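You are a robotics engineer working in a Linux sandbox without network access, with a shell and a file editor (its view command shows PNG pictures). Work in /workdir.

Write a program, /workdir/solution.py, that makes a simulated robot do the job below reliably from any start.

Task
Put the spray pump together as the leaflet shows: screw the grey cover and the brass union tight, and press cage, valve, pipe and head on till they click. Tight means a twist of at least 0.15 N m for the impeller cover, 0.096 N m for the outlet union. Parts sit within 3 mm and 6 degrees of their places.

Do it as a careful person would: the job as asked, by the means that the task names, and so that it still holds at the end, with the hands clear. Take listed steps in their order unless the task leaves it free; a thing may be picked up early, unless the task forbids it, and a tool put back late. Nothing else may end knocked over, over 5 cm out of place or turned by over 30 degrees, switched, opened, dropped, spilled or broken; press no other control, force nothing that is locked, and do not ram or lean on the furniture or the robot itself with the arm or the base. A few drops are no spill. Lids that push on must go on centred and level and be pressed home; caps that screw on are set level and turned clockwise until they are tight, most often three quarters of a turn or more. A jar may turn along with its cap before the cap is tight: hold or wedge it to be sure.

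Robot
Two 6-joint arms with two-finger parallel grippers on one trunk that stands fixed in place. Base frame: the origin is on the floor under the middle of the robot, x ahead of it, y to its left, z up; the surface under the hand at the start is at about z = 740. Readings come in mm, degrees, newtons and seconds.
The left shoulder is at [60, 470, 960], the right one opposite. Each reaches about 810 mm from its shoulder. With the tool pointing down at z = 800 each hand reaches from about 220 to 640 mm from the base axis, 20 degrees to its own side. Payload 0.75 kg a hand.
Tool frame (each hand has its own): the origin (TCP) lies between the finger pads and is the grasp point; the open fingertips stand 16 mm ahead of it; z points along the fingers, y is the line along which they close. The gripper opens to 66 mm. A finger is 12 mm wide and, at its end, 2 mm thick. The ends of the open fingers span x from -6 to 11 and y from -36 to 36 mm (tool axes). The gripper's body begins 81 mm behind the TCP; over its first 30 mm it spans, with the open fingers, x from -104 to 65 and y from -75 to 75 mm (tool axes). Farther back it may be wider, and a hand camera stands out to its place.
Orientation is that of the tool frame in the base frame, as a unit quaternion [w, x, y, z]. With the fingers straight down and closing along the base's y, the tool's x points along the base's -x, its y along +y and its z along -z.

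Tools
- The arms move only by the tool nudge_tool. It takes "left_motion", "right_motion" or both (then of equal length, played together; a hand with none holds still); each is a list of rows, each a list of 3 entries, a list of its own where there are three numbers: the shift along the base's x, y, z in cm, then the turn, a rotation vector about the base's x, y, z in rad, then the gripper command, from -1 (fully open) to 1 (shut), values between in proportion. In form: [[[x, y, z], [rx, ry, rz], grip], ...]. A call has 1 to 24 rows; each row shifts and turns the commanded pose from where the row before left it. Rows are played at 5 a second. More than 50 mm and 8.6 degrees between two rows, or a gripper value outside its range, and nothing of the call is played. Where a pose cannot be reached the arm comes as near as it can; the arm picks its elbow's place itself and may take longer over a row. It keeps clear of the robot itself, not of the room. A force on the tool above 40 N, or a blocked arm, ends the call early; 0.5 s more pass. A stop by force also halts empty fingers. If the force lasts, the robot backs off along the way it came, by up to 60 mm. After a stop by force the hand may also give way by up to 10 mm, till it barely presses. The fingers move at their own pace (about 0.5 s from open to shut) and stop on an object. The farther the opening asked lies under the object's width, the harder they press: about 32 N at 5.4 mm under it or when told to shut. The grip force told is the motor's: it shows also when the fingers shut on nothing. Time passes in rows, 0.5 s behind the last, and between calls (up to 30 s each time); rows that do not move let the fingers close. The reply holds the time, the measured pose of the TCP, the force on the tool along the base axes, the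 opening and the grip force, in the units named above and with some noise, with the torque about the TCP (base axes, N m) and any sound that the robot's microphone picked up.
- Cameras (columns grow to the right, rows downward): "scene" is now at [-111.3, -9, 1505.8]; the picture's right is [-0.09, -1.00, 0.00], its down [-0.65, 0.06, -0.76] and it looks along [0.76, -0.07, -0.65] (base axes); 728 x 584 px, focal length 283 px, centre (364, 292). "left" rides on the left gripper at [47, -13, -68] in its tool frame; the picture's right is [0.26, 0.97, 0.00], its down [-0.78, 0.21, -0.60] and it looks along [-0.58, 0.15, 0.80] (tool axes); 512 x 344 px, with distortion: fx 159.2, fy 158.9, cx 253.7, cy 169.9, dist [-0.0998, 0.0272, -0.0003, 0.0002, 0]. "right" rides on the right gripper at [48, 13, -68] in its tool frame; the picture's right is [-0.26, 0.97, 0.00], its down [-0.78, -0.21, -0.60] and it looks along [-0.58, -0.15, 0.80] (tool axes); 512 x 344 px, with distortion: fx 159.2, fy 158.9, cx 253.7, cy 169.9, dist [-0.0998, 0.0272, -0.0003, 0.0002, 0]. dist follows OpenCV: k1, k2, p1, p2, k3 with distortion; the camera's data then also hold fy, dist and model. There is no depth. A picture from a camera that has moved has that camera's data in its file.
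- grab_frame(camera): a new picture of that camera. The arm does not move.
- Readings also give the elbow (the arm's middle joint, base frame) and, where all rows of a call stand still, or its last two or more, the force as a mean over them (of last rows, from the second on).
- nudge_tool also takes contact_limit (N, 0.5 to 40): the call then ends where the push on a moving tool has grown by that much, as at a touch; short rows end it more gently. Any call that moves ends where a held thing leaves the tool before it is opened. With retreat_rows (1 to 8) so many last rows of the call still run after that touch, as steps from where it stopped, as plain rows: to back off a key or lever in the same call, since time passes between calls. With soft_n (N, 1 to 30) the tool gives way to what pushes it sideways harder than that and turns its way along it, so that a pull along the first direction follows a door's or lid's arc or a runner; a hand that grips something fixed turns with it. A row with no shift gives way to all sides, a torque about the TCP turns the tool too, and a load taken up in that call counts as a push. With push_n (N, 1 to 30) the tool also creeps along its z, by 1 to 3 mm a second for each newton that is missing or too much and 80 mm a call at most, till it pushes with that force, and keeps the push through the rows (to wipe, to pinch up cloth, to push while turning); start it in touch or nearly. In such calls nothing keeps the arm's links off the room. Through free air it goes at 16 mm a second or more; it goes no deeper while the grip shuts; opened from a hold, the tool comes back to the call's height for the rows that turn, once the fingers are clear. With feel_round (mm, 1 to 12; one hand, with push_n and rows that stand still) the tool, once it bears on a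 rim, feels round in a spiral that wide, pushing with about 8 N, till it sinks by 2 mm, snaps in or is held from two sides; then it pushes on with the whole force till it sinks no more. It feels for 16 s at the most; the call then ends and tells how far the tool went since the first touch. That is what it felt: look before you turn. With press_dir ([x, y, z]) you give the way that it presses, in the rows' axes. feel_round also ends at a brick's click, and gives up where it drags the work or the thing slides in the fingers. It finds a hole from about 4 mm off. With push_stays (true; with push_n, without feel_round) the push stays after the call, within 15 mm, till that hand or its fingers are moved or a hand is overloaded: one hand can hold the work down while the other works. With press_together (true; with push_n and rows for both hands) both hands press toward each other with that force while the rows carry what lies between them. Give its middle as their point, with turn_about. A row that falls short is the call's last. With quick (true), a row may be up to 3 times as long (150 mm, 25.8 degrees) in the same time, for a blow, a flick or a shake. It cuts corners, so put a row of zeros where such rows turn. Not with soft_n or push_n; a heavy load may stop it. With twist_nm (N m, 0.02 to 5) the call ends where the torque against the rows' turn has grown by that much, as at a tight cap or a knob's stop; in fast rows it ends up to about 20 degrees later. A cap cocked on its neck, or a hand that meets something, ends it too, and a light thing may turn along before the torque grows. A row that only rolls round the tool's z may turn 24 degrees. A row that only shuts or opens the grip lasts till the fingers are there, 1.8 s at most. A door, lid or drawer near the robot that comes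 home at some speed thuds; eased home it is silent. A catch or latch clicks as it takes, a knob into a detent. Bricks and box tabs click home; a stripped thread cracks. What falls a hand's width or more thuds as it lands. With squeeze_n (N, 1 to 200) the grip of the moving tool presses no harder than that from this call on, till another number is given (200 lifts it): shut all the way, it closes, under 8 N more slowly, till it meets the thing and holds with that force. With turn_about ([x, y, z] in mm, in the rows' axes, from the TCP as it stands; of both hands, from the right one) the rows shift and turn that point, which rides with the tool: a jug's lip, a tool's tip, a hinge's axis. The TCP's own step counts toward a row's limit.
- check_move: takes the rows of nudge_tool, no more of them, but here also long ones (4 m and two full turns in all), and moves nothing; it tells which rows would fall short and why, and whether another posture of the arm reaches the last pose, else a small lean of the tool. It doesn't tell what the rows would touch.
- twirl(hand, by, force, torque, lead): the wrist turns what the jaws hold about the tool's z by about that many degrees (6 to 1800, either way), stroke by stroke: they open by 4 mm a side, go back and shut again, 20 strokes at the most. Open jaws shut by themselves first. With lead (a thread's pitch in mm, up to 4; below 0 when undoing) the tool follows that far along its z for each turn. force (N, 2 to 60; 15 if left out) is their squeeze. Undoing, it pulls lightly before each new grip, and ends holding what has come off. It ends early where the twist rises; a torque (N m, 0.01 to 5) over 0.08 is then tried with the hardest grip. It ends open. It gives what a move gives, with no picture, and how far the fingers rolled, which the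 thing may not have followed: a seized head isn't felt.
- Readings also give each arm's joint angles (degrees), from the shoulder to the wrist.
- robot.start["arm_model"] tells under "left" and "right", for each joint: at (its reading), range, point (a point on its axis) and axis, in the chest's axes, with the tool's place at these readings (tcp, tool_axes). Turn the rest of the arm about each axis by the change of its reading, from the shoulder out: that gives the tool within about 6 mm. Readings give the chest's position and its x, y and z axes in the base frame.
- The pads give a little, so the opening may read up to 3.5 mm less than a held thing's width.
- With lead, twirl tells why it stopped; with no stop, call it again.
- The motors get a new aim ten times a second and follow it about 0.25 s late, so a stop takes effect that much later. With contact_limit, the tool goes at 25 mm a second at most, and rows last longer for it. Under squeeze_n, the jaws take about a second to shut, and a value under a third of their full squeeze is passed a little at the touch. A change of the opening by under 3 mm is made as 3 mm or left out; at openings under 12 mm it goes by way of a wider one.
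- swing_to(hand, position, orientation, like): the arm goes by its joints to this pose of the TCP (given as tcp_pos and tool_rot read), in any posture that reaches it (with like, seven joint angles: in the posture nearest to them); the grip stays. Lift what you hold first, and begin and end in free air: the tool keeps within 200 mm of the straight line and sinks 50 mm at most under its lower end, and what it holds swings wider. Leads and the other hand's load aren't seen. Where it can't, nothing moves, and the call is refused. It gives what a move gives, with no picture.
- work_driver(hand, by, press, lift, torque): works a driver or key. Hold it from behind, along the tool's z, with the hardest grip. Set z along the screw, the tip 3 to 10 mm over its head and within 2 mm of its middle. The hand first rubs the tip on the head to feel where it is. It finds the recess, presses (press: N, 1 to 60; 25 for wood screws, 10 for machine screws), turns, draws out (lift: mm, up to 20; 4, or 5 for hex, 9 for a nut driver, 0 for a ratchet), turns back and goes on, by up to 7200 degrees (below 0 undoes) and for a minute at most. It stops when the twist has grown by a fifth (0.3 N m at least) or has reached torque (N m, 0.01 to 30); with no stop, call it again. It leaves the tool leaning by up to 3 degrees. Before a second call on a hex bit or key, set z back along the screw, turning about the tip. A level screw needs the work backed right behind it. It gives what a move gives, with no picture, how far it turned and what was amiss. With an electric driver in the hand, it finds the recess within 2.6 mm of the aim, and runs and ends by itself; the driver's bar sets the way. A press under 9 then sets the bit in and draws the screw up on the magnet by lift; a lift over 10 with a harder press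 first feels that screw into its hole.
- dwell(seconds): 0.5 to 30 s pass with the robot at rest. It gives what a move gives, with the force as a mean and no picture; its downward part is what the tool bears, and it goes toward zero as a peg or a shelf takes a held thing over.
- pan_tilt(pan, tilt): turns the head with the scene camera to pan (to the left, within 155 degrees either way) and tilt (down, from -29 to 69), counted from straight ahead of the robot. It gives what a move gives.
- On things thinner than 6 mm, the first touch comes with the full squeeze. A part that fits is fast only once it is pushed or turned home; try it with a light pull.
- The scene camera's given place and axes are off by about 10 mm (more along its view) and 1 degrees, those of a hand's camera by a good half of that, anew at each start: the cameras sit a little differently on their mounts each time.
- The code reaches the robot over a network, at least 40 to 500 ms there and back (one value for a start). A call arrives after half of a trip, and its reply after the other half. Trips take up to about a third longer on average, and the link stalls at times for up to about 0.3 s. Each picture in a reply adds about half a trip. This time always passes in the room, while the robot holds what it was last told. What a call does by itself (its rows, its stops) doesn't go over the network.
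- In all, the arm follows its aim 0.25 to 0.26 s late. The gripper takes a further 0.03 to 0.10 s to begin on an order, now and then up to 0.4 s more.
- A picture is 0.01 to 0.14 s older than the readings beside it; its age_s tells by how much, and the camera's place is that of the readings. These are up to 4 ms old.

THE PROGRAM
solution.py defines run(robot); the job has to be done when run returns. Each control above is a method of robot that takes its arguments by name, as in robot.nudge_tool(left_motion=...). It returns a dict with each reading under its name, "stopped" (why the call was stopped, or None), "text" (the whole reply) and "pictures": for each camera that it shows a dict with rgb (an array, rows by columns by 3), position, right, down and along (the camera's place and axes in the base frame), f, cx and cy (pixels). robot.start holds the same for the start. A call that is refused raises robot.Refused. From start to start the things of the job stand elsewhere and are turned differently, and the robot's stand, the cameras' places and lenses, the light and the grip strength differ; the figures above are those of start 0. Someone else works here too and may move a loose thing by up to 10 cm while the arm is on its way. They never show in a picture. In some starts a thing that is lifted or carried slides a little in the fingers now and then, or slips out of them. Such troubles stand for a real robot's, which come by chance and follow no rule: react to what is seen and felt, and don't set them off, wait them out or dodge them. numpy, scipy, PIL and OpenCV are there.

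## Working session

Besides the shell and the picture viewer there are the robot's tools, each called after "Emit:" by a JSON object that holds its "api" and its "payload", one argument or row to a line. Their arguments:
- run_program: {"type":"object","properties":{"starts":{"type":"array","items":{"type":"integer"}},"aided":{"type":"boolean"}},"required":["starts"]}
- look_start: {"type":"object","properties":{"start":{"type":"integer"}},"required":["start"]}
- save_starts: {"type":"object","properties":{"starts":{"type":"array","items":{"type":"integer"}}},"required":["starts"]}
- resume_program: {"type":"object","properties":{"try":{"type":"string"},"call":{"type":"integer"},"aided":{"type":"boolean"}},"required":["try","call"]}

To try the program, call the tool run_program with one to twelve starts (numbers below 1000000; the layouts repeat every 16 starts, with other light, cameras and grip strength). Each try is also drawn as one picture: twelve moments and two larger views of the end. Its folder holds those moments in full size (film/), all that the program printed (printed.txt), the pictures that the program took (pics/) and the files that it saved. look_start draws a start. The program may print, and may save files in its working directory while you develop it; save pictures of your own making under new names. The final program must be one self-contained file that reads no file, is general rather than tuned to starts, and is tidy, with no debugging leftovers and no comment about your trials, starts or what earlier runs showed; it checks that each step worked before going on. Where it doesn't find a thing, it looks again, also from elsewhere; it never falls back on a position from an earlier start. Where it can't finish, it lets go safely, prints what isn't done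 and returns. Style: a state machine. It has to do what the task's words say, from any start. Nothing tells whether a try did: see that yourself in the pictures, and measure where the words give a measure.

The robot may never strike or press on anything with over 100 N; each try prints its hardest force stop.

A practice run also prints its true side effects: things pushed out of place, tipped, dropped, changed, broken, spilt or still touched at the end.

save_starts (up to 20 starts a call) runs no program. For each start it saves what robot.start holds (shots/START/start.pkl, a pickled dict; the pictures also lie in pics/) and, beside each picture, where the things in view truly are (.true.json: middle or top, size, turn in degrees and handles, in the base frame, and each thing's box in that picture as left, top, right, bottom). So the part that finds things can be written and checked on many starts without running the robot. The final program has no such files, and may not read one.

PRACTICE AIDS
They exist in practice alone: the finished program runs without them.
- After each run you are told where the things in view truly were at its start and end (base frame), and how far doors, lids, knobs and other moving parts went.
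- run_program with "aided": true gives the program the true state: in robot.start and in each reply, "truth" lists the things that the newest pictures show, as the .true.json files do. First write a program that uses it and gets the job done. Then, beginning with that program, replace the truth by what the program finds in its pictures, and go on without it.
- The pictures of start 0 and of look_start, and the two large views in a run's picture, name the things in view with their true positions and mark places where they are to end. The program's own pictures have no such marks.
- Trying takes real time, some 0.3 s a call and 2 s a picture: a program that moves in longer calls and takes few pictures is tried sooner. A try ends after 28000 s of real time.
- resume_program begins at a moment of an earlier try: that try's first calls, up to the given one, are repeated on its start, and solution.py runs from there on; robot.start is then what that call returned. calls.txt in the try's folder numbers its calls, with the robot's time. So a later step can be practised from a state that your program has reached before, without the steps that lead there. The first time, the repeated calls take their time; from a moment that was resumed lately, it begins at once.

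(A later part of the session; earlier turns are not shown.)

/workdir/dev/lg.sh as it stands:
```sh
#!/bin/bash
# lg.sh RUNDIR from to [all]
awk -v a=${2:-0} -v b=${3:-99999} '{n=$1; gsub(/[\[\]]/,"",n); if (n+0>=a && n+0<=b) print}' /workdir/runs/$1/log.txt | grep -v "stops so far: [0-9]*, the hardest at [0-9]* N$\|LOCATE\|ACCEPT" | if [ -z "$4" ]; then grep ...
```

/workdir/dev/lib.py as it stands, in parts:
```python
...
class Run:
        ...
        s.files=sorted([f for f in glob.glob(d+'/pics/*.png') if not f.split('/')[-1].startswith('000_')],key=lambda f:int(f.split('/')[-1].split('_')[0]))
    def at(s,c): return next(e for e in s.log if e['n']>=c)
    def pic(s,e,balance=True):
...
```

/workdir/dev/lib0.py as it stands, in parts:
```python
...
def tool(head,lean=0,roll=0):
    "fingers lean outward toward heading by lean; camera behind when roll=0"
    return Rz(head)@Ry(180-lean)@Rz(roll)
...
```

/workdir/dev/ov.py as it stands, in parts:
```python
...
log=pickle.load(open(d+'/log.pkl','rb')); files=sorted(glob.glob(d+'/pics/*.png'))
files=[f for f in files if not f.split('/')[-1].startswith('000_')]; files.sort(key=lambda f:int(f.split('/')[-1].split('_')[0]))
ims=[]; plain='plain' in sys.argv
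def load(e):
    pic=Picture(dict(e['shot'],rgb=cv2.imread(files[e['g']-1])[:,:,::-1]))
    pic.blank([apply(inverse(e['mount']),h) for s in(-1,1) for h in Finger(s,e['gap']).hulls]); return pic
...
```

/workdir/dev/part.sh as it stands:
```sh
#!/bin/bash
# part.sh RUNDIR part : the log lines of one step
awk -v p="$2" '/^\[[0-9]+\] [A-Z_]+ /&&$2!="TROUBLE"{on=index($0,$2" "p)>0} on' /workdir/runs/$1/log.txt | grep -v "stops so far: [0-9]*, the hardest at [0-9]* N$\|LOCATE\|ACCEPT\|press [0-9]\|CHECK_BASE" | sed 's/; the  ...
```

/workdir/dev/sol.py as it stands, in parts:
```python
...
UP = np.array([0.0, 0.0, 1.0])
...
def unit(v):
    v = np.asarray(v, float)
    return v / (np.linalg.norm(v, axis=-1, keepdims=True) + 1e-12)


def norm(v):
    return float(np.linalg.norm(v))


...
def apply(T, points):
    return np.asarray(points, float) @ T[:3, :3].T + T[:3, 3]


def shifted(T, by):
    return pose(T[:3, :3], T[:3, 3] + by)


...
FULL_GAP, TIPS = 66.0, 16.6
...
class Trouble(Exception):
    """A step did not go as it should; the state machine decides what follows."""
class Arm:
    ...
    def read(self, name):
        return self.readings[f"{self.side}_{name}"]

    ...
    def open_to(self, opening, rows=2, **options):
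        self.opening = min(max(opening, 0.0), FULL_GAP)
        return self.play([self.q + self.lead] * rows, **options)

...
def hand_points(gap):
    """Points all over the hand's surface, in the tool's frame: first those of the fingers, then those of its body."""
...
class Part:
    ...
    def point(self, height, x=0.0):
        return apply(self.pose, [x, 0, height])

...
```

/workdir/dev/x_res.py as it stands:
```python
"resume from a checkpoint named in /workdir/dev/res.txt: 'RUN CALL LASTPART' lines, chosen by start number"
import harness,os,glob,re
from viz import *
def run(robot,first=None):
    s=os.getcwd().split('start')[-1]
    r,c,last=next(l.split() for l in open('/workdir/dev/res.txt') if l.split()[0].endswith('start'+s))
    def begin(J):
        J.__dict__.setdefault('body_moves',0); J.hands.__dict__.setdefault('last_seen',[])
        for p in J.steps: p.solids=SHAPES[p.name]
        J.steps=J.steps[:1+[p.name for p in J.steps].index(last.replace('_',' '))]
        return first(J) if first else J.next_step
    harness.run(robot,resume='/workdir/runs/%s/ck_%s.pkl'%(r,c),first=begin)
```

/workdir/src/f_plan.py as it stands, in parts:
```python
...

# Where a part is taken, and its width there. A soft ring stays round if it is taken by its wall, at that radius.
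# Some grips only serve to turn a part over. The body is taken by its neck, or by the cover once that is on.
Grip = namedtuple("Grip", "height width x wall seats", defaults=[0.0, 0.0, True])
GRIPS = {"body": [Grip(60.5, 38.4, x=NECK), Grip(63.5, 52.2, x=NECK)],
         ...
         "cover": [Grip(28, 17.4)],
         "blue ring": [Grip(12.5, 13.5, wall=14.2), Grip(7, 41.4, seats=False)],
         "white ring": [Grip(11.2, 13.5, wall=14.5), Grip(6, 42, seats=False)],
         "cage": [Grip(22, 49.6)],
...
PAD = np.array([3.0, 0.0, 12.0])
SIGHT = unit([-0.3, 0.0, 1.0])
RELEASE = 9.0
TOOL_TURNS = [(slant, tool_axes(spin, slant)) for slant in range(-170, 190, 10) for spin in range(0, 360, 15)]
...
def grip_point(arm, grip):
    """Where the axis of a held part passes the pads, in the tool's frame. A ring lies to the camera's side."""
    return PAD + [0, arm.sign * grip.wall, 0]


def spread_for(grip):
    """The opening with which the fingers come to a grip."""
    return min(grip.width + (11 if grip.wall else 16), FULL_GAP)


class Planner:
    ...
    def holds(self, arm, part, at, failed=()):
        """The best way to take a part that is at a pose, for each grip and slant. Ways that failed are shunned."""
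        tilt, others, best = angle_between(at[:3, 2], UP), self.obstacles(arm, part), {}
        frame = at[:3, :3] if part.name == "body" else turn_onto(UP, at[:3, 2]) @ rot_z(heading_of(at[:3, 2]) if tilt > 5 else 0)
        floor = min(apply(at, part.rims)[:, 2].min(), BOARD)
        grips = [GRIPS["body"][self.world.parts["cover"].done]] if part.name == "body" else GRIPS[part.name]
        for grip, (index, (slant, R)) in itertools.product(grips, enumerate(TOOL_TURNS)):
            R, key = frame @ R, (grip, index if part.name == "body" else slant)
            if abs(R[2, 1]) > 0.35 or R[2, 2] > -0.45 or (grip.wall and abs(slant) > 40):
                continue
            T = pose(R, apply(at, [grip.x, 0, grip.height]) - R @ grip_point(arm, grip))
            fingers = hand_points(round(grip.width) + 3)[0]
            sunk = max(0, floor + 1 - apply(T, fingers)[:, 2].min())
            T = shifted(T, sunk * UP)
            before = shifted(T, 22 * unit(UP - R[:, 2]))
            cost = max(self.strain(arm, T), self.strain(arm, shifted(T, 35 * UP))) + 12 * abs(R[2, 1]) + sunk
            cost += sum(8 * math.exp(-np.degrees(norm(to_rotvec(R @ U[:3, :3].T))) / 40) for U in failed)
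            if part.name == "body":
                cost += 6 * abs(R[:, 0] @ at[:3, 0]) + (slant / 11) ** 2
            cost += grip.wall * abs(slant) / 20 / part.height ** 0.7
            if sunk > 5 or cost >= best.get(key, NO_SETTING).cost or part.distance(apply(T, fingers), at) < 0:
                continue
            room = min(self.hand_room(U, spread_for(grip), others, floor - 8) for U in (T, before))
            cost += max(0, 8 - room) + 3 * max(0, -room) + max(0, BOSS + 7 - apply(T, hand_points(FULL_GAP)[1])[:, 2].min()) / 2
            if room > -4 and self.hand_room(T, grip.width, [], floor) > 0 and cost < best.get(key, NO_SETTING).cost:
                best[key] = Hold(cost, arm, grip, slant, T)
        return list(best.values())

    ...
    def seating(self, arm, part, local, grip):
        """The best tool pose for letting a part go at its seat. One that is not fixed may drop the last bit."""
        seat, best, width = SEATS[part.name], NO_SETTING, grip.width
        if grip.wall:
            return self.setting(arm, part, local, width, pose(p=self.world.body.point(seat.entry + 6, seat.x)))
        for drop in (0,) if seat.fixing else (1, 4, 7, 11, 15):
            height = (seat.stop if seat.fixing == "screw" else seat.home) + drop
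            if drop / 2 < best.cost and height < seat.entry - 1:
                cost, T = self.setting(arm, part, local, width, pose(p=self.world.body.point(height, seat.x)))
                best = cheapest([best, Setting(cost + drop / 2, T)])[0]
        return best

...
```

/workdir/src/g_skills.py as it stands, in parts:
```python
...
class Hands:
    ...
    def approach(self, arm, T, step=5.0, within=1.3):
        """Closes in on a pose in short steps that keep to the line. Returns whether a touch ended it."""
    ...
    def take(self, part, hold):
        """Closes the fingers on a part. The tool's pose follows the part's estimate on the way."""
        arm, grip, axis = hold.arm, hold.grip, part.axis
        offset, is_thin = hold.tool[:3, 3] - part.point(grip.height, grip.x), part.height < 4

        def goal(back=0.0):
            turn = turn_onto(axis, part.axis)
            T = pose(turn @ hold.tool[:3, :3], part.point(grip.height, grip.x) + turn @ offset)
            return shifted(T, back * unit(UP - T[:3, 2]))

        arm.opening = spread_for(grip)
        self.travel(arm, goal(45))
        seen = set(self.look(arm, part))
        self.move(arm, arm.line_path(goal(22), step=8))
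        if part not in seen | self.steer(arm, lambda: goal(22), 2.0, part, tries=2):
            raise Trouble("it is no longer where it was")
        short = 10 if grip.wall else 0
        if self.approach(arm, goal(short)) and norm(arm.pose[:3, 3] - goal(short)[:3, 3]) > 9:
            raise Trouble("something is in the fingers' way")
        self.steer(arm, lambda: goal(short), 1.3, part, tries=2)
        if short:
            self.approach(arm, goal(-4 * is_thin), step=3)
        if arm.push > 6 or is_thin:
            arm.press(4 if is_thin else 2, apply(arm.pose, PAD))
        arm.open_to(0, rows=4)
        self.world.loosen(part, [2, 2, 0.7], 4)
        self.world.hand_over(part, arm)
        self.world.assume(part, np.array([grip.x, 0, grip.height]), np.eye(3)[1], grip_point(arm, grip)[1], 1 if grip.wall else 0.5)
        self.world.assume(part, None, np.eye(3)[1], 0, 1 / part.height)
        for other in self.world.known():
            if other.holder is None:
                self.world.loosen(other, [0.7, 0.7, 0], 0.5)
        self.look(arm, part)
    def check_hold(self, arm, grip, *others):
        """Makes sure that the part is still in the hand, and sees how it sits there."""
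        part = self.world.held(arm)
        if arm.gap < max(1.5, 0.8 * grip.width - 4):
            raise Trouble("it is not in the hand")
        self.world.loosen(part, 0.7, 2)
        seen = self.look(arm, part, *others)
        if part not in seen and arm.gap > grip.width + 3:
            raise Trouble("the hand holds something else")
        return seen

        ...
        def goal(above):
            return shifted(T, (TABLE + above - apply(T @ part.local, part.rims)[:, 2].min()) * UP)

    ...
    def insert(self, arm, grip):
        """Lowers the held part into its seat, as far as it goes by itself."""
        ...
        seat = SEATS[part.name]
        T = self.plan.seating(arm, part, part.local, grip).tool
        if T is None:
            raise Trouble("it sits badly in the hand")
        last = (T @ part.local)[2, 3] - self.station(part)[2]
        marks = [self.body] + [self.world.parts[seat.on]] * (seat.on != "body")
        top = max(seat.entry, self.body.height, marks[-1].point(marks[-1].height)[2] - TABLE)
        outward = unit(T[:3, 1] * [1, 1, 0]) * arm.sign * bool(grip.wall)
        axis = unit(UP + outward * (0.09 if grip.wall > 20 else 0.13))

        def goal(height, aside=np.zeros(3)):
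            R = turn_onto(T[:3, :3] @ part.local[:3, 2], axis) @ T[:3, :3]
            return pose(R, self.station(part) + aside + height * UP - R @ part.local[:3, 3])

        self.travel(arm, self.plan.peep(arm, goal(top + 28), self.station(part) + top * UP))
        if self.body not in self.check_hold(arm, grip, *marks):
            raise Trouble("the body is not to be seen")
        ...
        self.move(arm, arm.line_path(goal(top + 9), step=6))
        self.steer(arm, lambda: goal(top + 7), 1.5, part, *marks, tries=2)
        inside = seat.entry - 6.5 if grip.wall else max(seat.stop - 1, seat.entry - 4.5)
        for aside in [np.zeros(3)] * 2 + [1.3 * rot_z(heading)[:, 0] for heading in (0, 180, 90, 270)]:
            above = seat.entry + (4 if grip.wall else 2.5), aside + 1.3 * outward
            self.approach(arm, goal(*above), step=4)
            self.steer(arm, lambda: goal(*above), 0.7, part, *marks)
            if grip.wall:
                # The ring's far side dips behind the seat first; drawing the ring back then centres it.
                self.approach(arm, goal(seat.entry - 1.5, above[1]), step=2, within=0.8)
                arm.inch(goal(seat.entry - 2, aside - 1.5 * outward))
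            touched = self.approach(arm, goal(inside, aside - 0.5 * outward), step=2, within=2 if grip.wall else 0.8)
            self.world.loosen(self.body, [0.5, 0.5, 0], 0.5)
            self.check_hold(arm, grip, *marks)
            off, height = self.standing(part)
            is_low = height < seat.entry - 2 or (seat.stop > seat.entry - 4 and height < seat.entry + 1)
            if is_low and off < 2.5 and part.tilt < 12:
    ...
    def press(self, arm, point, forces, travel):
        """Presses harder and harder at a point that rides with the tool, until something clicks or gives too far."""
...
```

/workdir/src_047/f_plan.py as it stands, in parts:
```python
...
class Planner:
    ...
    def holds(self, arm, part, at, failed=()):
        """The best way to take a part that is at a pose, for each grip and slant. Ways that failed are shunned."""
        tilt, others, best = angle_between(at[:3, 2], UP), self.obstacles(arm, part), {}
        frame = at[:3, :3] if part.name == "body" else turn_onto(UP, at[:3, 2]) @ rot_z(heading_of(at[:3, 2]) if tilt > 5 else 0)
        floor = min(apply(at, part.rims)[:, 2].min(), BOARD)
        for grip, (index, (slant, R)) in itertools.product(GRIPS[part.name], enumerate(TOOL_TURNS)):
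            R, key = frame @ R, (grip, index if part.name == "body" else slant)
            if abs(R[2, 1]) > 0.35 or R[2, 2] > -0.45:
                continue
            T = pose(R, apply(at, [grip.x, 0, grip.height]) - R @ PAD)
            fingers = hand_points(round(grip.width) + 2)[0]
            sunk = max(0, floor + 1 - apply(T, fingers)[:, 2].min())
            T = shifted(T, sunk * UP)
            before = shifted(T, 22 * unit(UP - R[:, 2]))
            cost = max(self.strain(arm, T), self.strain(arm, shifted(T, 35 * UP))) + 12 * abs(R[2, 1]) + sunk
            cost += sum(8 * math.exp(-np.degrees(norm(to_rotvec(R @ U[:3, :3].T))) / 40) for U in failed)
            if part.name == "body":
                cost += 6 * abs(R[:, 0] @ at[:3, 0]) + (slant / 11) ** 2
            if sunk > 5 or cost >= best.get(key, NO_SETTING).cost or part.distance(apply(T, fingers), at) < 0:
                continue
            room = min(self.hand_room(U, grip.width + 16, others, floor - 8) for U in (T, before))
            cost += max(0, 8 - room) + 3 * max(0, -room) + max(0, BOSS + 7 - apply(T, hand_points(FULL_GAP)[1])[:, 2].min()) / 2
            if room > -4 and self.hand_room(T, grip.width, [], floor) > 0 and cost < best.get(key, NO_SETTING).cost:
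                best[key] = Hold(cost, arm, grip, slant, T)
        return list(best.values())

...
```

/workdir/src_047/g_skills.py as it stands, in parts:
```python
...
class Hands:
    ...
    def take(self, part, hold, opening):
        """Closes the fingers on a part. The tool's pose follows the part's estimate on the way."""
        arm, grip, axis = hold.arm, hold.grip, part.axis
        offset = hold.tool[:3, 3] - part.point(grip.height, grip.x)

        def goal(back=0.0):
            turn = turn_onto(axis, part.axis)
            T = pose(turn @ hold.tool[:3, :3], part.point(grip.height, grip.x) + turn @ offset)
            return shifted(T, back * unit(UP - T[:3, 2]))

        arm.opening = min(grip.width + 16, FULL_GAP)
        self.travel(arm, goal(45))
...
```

```bash
cd /workdir; dev/lg.sh 049_start40 0 9999 | grep -v "FETCH\|CHECK_BASE" | head -70
```

```text
[138] adopt seal est[514 199 763]/1/-61 true[515 197 763]/0/-177
[138] ASSESS seal est[514 199 763]/1/-61 true[515 197 763]/0/-177
[138] hold left slant 0 cost 0 direct 4.8
[158] touch F [-7.9 3.4 6.3] short by [-0.2 0.2 6]
[161] took gap 4.2 F 8.0 pad[22.9 -0.1 7.1] axis[4 1 -57] seal 0.87/59/1.7
[163] held gap 4.2 F -1.3 est[513 197 803]/5/98 true[514 196 803]/1/-178 pad[22.5 -0.2 8.4] axis[4 4 -57] seal 0.86/60/1.2
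[163] INSERT seal t=287
[165] held gap 4.2 F -0.7 est[2.1 -6.5 90.4]/5 true[2.6 -5.7 91.2]/9 pad[22.6 -0.4 9] axis[4 4 -57] seal 0.84/60/0.8 body 0.56/220/0.6
[188] held gap 4.2 F 3.5 est[0.3 -0.2 58]/7 true[0.6 0.3 58.2]/9 pad[22.6 -0.4 7.7] axis[3 3 -57] seal 1.00/35/0.8 body 0.61/192/0.4
[195] ASSESS seal est[-0.3 1.3 54]/1 true[0.6 1.3 52.2]/0
[202] adopt cover est[523 309 769]/1/-117 true[525 307 769]/0/-1
[202] ASSESS cover est[523 309 769]/1/-117 true[525 307 769]/0/-1
[202] hold left slant 0 cost 0 direct 28
[220] took gap 16.6 F 0.4 pad[-0.6 0.2 27.7] axis[2 0 -57] cove 0.75/52/0.3
[222] held gap 16.6 F -2.6 est[520 310 807]/5/176 true[524 308 806]/1/-1 pad[-0.6 0.3 27.4] axis[2 0 -57] cove 0.81/49/0.4
[222] INSERT cover t=379
[224] held gap 16.6 F -0.6 est[-1.6 1.7 92.3]/1 true[-0.4 1.3 92]/5 pad[-0.6 0.2 27.5] axis[1 1 -57] cove 0.77/52/0.7 body 0.71/110/0.7
[252] touch F [0.7 -0.9 4.9] short by [0.2 0.7 1.3]
[253] held gap 16.6 F 4.9 est[-0.2 0.6 60]/2 true[0.4 0.3 61]/0 pad[-0.5 0.2 27.5] axis[4 1 -57] cove 0.72/49/1.6 body 0.64/116/2.2
[261] ASSESS cover est[-0.1 0.4 60.7]/2 true[-0.6 0.3 60]/0
[261] SCREW cover t=429
[328] ! stopped in row 10 (left hand): the torque grew by the amount asked
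[332] tighten 0.49 q5 -16
[339] ASSESS cover est[-0.4 0.8 56.4]/2 true[0.4 0.3 55]/0
[343] adopt blue ring est[635 141 757]/1/168 true[636 139 756]/0/-39
[343] ASSESS blue ring est[635 141 757]/1/168 true[636 139 756]/0/-39
[343] hold left slant 30 cost 14 direct 12.5
[361] unseen blue ring blue 0.18/48/0.6
[361] took gap 8.0 F 2.4 pad[-14.2 0.3 12.5] axis[-29 -0 -49] blue 0.18/48/0.6
[363] unseen blue ring blue 0.29/52/2.3
[363] held gap 7.4 F -2.5 est[634 141 790]/1/167 true[636 139 790]/1/-38 pad[-14.2 0.3 12.5] axis[-29 -0 -49] blue 0.29/52/2.3
[363] INSERT blue ring t=621
[365] unseen blue ring blue 0.35/44/2.0
[365] held gap 9.0 F -0.2 est[3.8 -3.4 133]/8 true[5.4 -3.7 133]/13 pad[-14.2 0.3 12.5] axis[-29 -0 -49] blue 0.35/44/2.0 body 0.78/119/0.3 cove 0.60/90/1.2
[368] unseen blue ring blue 0.17/53/1.9
[370] unseen blue ring blue 0.20/54/2.1
[374] touch F [-0.1 0.7 5.7] short by [-0.8 -0.2 3.6]
[376] touch F [-2.1 4.8 10.2] short by [-1.3 -0.9 6.4]
[376] TROUBLE insert it is not in the hand
[376] RECOVER blue ring est[-1.5 -0.7 94.8]/7 true[-0.6 -1.7 97]/7
[383] unseen blue ring blue 0.17/62/0.9
[385] unseen blue ring blue 0.30/43/3.1
[388] unseen blue ring blue 0.55/50/1.9
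[388] TROUBLE locate it is not to be seen at its seat
[388] RECOVER blue ring est[-0.2 0.1 68]/0 true[63.4 -70.7 0]/0
[396] adopt blue ring est[351 -48 751]/1/40 true[352 -50 747]/0/79
[396] ASSESS blue ring est[351 -48 751]/1/40 true[352 -50 747]/0/79
[396] hold right slant 0 cost 2 direct 12.5
[402] jump blue ring 1.0/6 est[352 -50 747]/4/-95 true[352 -50 747]/0/79 blue 0.91/60/1.0
[416] unseen blue ring blue 0.43/43/1.5
[416] took gap 6.7 F 1.9 pad[13.6 -4.3 12] axis[-1 0 -57] blue 0.43/43/1.5
[417] TROUBLE fetch it is not in the hand
[417] RECOVER blue ring est[352 -50 783]/3/-96 true[352 -53 783]/1/85
[426] adopt blue ring est[354 -52 747]/0/128 true[353 -53 747]/0/85
[426] ASSESS blue ring est[354 -52 747]/0/128 true[353 -53 747]/0/85
[426] hold right slant 0 cost 4 direct 12.5
[445] unseen blue ring blue 0.24/42/1.0
[445] took gap 6.4 F 3.3 pad[-0.1 14.1 12.5] axis[-1 1 -57] blue 0.24/42/1.0
[446] TROUBLE fetch it is not in the hand
[446] RECOVER blue ring est[353 -53 782]/1/70 true[353 -54 782]/1/87
[455] adopt blue ring est[354 -53 747]/0/131 true[354 -53 747]/0/87
[455] ASSESS blue ring est[354 -53 747]/0/131 true[354 -53 747]/0/87
[455] hold right slant 0 cost 7 direct 12.5
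[478] unseen blue ring blue 0.33/39/3.9
[478] took gap 6.7 F 0.6 pad[-10.1 -10.3 11.3] axis[-0 -1 -57] blue 0.33/39/3.9
[479] TROUBLE fetch it is not in the hand
[479] RECOVER blue ring est[352 -54 787]/2/137 true[352 -56 786]/0/86
[488] adopt blue ring est[355 -60 748]/1/125 true[354 -61 747]/0/86
[488] ASSESS blue ring est[355 -60 748]/1/125 true[354 -61 747]/0/86
[488] hold right slant 0 cost 11 direct 12.5
```

```bash
cd /workdir; ls runs/049_start40/pics | head -4; python3 - <<'E'
import pickle
L=pickle.load(open('/workdir/runs/049_start40/log.pkl','rb')); print([(e['n'],e['g']) for e in L[:4]])
E
sed -i 's/^files=\[f for f in files if not f.split(.\/.)\[-1\].startswith(.000_.)\]; /files=[f for f in files if f.endswith(("left.png","right.png")) and not f.split("\/")[-1].startswith("000_")]; /' dev/ov.py
sed -i 's/^ims=\[\]; plain/files=files[len(files)-log[-1]["g"]:] if len(files)>log[-1]["g"] and "/workdir/runs/"+run and log[0]["n"]>30 else files\nims=[]; plain/' dev/ov.py
python3 dev/ov.py 049_start40 blue_ring 60 355 361 363 365 370 410 416 420 plain
```

```text
162_left.json
162_left.png
164_left.json
164_left.png
[(134, 1), (136, 2), (138, 3), (140, 4)]sed: couldn't open file orkdir/runs/"+run and log[0]["n"]>30 else files\nims=[]; plain/: No such file or directory
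```

View /workdir/pics/m.png

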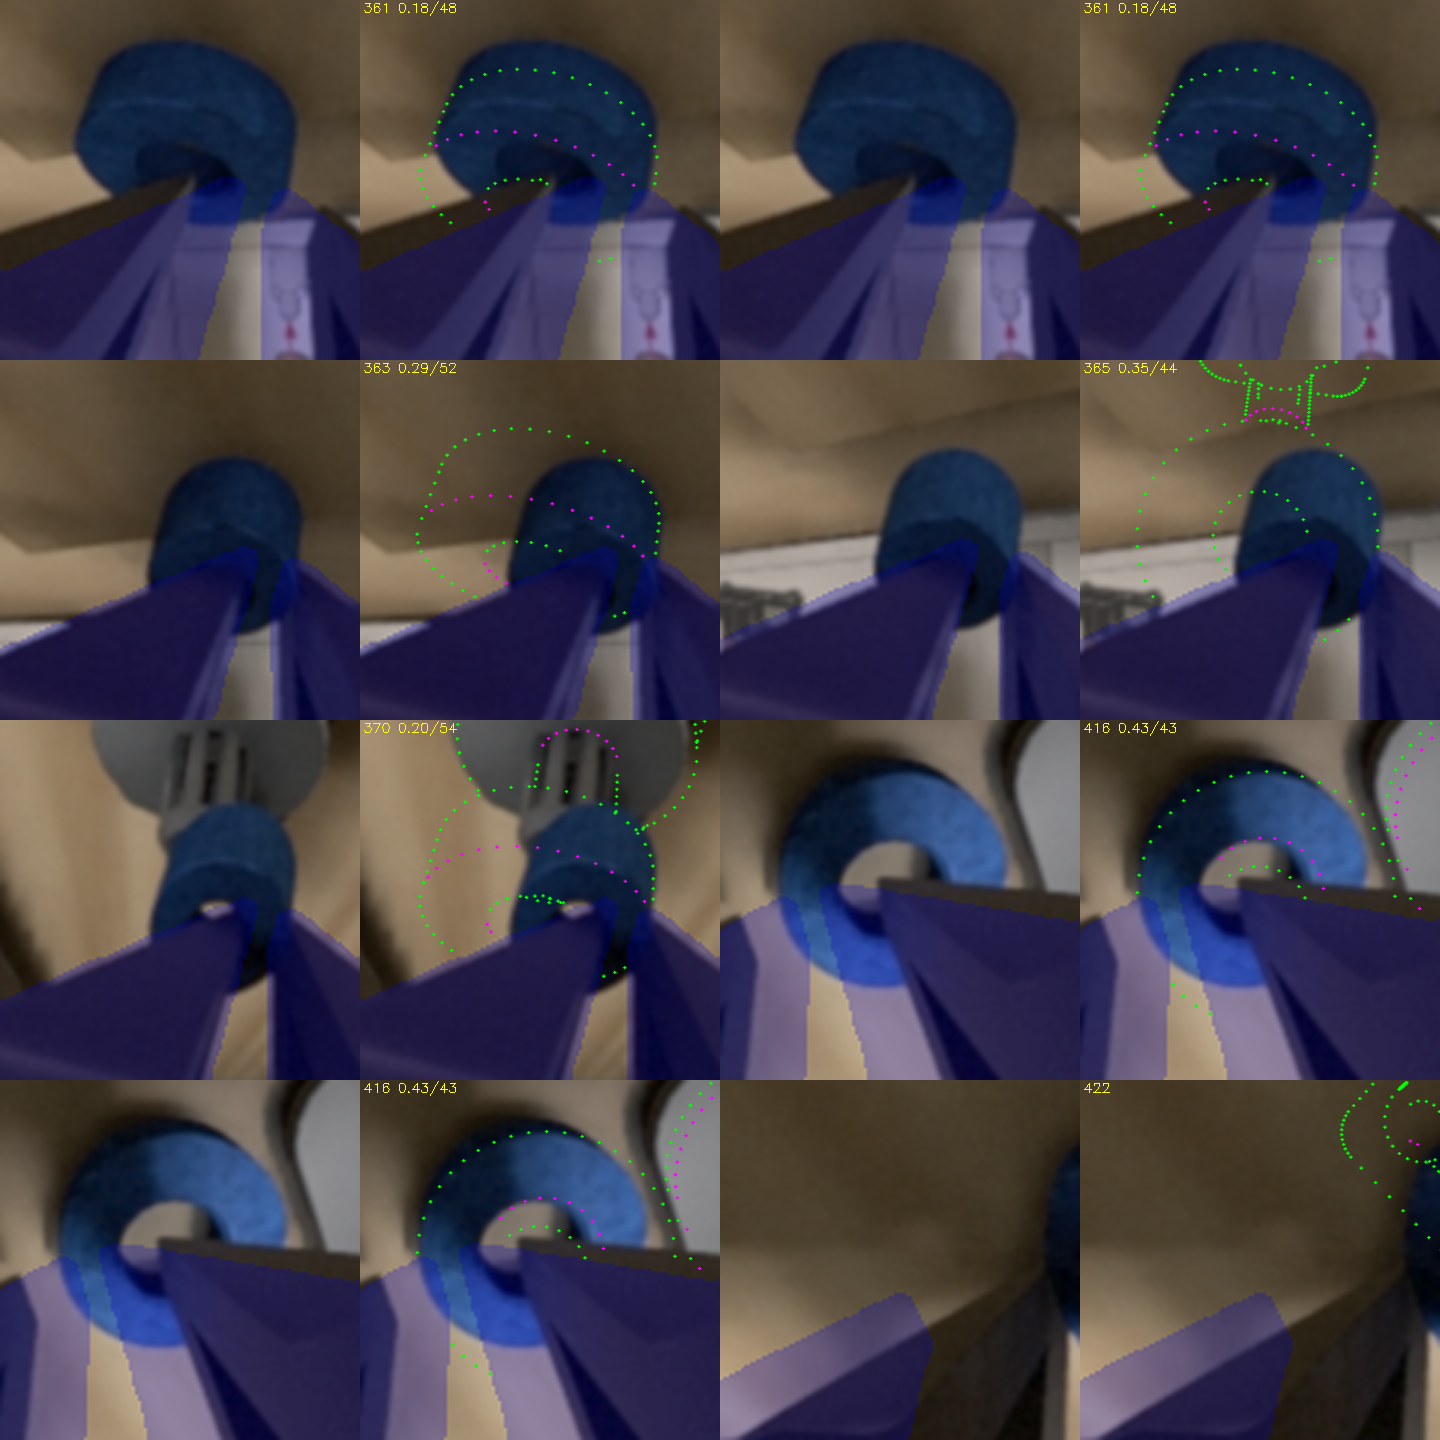

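```bash
cd /workdir; for r in 046_start32 046_start35 047_start36 047_start37 047_start39 047_start40 047_start44 047_start45 047_start46; do for p in blue white; do echo -n "${r:9} $p: "; dev/part.sh $r $p 200 | awk '/took gap/{printf "T%s ",$4} /LEFT/{printf "LEFT "} /touch/{printf "touch "} /TROUBLE/{printf "TR(%s) ",$3} /PUSH/{printf "PUSH "} /INSERT/{on=1; k=0} /held gap/&&on{k++; s=$0; sub(/.*true/,"",s); sub(/ pad.*/,"",s); if(k>1) printf "%s@%s ",s,$4} /ASSESS/&&on{s=$0; sub(/.*true/,"",s); printf "=> %s ",s} END{print ""}' | cut -c1-260; done; done
```

```text
32 blue: T39.2 [1.1 -0.1 94]/6@38.8 => [0.1 0.9 68]/0 
32 white: T40.8 [0.1 3.9 92]/13@40.8 => [1.1 -0.1 82]/0 
35 blue: T40.9 TR(insert) => [418 10 747]/0/169 LEFT T38.8 [-0.9 0.9 93]/3@38.4 => [0.1 0.9 68]/0 
35 white: T40.7 [-0.9 0.9 90]/9@40.7 => [-0.9 -0.1 82]/0 
36 blue: T37.8 TR(insert) => [0.5 -0.5 68]/0 
36 white: T40.6 TR(fetch) LEFT T38.1 [1.5 1.5 92]/2@39.5 => [1.5 0.5 82]/0 
37 blue: LEFT T38.9 [-2.1 2.5 93]/9@38.7 [1.9 1.5 95]/17@38.7 => [-0.1 0.5 68]/0 
37 white: touch T40.7 TR(fetch) T38.3 LEFT LEFT TR(insert) [390 209 794]/3/-30@38.3 => [389 209 746]/0/-30 LEFT T40.5 [382 214 777]/1/-29@40.3 [0.9 2.5 92]/6@40.3 => [-0.1 0.5 82]/0 
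39 blue: LEFT T38.7 [1.1 -0.1 90]/7@39.9 => [0.1 -0.1 68]/0 
39 white: T40.5 TR(fetch) LEFT T38.1 [0.1 -0.1 91]/7@37.8 => [1.1 -0.1 82]/0 
40 blue: T40.0 TR(insert) [1.4 -1.9 160]/2@39.7 [392 207 808]/43/108@39.7 => [393 205 747]/0/101 T39.0 [393 203 786]/0/99@38.7 LEFT [-0.6 1.1 86]/20@39.7 => [-0.6 0.1 68]/0 
40 white: T39.0 [-0.6 2.1 95]/4@39.0 => [0.4 0.1 82]/0 
44 blue: T39.4 TR(insert) [-1.5 2 159]/2@39.3 [385 216 808]/46/-6@39.3 => [386 228 747]/0/-6 LEFT T38.1 [381 232 778]/1/-8@38.0 [-0.5 2 95]/2@38.0 touch => [-0.5 -1 68]/0 
44 white: T38.8 [1.5 1 94]/5@38.8 => [0.5 -1 82]/0 
45 blue: T38.1 [-0.1 -0.7 92]/1@37.8 => [0.9 0.3 68]/0 
45 white: T40.3 [-1.1 0.3 82]/0@40.0 => [-0.1 0.3 82]/0 
46 blue: LEFT T38.8 [0.6 -0.5 92]/3@38.5 => [-0.4 -0.5 68]/0 
46 white: T40.9 TR(fetch) LEFT T38.1 [-0.4 0.5 92]/3@37.8 => [-0.4 0.5 82]/0 
```

```bash
cd /workdir; python3 - <<'E'
def sub(f,a,b,n=1,d='src/'):
    s=open(d+f).read(); assert s.count(a)>=1,(f,a); assert n==0 or s.count(a)==n,(f,a,s.count(a)); open(d+f,'w').write(s.replace(a,b))
sub('ov.py',"ims=[]; plain","files=files[-log[-1]['g']:] if len(files)==log[-1]['g']+1 else files\nims=[]; plain",d='dev/')
sub('lib.py',"    def at(s,c)","        if len(s.files)==s.log[-1]['g']+1: s.files=s.files[1:]\n    def at(s,c)",d='dev/')
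sub('f_plan.py','''# Where a part is taken, and its width there. A soft ring stays round if it is taken by its wall, at that radius.
# Some grips only serve to turn a part over. The body is taken by its neck, or by the cover once that is on.
Grip = namedtuple("Grip", "height width x wall seats", defaults=[0.0, 0.0, True])''','''# Where a part is taken, and its width there. The rubber seal stays round if it is taken by its wall, at that radius,
# and foam if the fingers only close to a set opening. Some grips only serve to turn a part over. The body is taken by
# its neck, or by the cover once that is on.
Grip = namedtuple("Grip", "height width x wall opening seats", defaults=[0.0, 0.0, 0.0, True])''')
sub('f_plan.py','[Grip(12.5, 13.5, wall=14.2), Grip(7, 41.4, seats=False)]','[Grip(8.5, 41.4, opening=38.7)]')
sub('f_plan.py','[Grip(11.2, 13.5, wall=14.5), Grip(6, 42, seats=False)]','[Grip(7.5, 42, opening=38.7)]')
sub('f_plan.py','cost += grip.wall * abs(slant) / 20 / part.height ** 0.7','cost += bool(grip.wall) * abs(slant) * 0.7')
sub('f_plan.py','fingers = hand_points(round(grip.width) + 3)[0]','fingers = hand_points(round(grip.width) + 2)[0]')
sub('f_plan.py','''    """Where the axis of a held part passes the pads, in the tool's frame. A ring lies to the camera's side."""
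    return PAD + [0, arm.sign * grip.wall, 0]


def spread_for(grip):
    """The opening with which the fingers come to a grip."""
    return min(grip.width + (11 if grip.wall else 16), FULL_GAP)
''','''    """Where the axis of a held part passes the pads, in the tool's frame. The seal lies to the camera's side."""
    return PAD + [0, arm.sign * grip.wall, 0]
''')
sub('f_plan.py','spread_for(grip)','grip.width + CLEARANCE')
sub('f_plan.py','RELEASE = 9.0','CLEARANCE, RELEASE = 16.0, 9.0')
sub('g_skills.py','spread_for(grip)','min(grip.width + CLEARANCE, FULL_GAP)')
sub('g_skills.py','offset, is_thin = hold.tool[:3, 3] - part.point(grip.height, grip.x), part.height < 4','offset = hold.tool[:3, 3] - part.point(grip.height, grip.x)')
sub('g_skills.py','''        if short:
            self.approach(arm, goal(-4 * is_thin), step=3)
        if arm.push > 6 or is_thin:
            arm.press(4 if is_thin else 2, apply(arm.pose, PAD))
        arm.open_to(0, rows=4)''','''        if grip.wall:
            self.approach(arm, shifted(goal(), -4 * UP), step=3)
        if arm.push > 6 or grip.wall:
            arm.press(4 if grip.wall else 2, apply(arm.pose, PAD))
        arm.open_to(grip.opening, rows=4)''')
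sub('g_skills.py','''        if part not in seen and arm.gap > grip.width + 3:
            raise Trouble("the hand holds something else")
        return seen''','''        is_felt = not grip.opening and arm.gap < grip.width + 3
        is_seen = part in seen and norm(apply(part.local, [grip.x, 0, grip.height]) - grip_point(arm, grip)) < 13
        if not (is_felt or is_seen):
            raise Trouble("it is not to be seen in the hand")
        return seen''')
sub('g_skills.py','axis = unit(UP + outward * (0.09 if grip.wall > 20 else 0.13))','axis = unit(UP + 0.09 * outward)')
sub('g_skills.py',"The ring's far side dips behind the seat first; drawing the ring back then centres it.","The seal's far side dips behind the neck first; drawing the seal back then centres it.")
E
python3 dev/build.py; cat > solution.py <<'E'
import sys; sys.path.insert(0,'/workdir/dev')
import harness
def run(robot): harness.run(robot)
E
cd dev; python3 dry.py "[6]"
```

```text
6 9s body R20/9>5 | impe L10/4 | seal L0/0 | cove L0/0 | blue L-30/9 | whit L-30/9 | cage L10/1 | unio R-50/28 | valv R50/17>t0,h145 R0/0 | pipe R20/3 | head R-130/40>t84,h120 R-20/5
```

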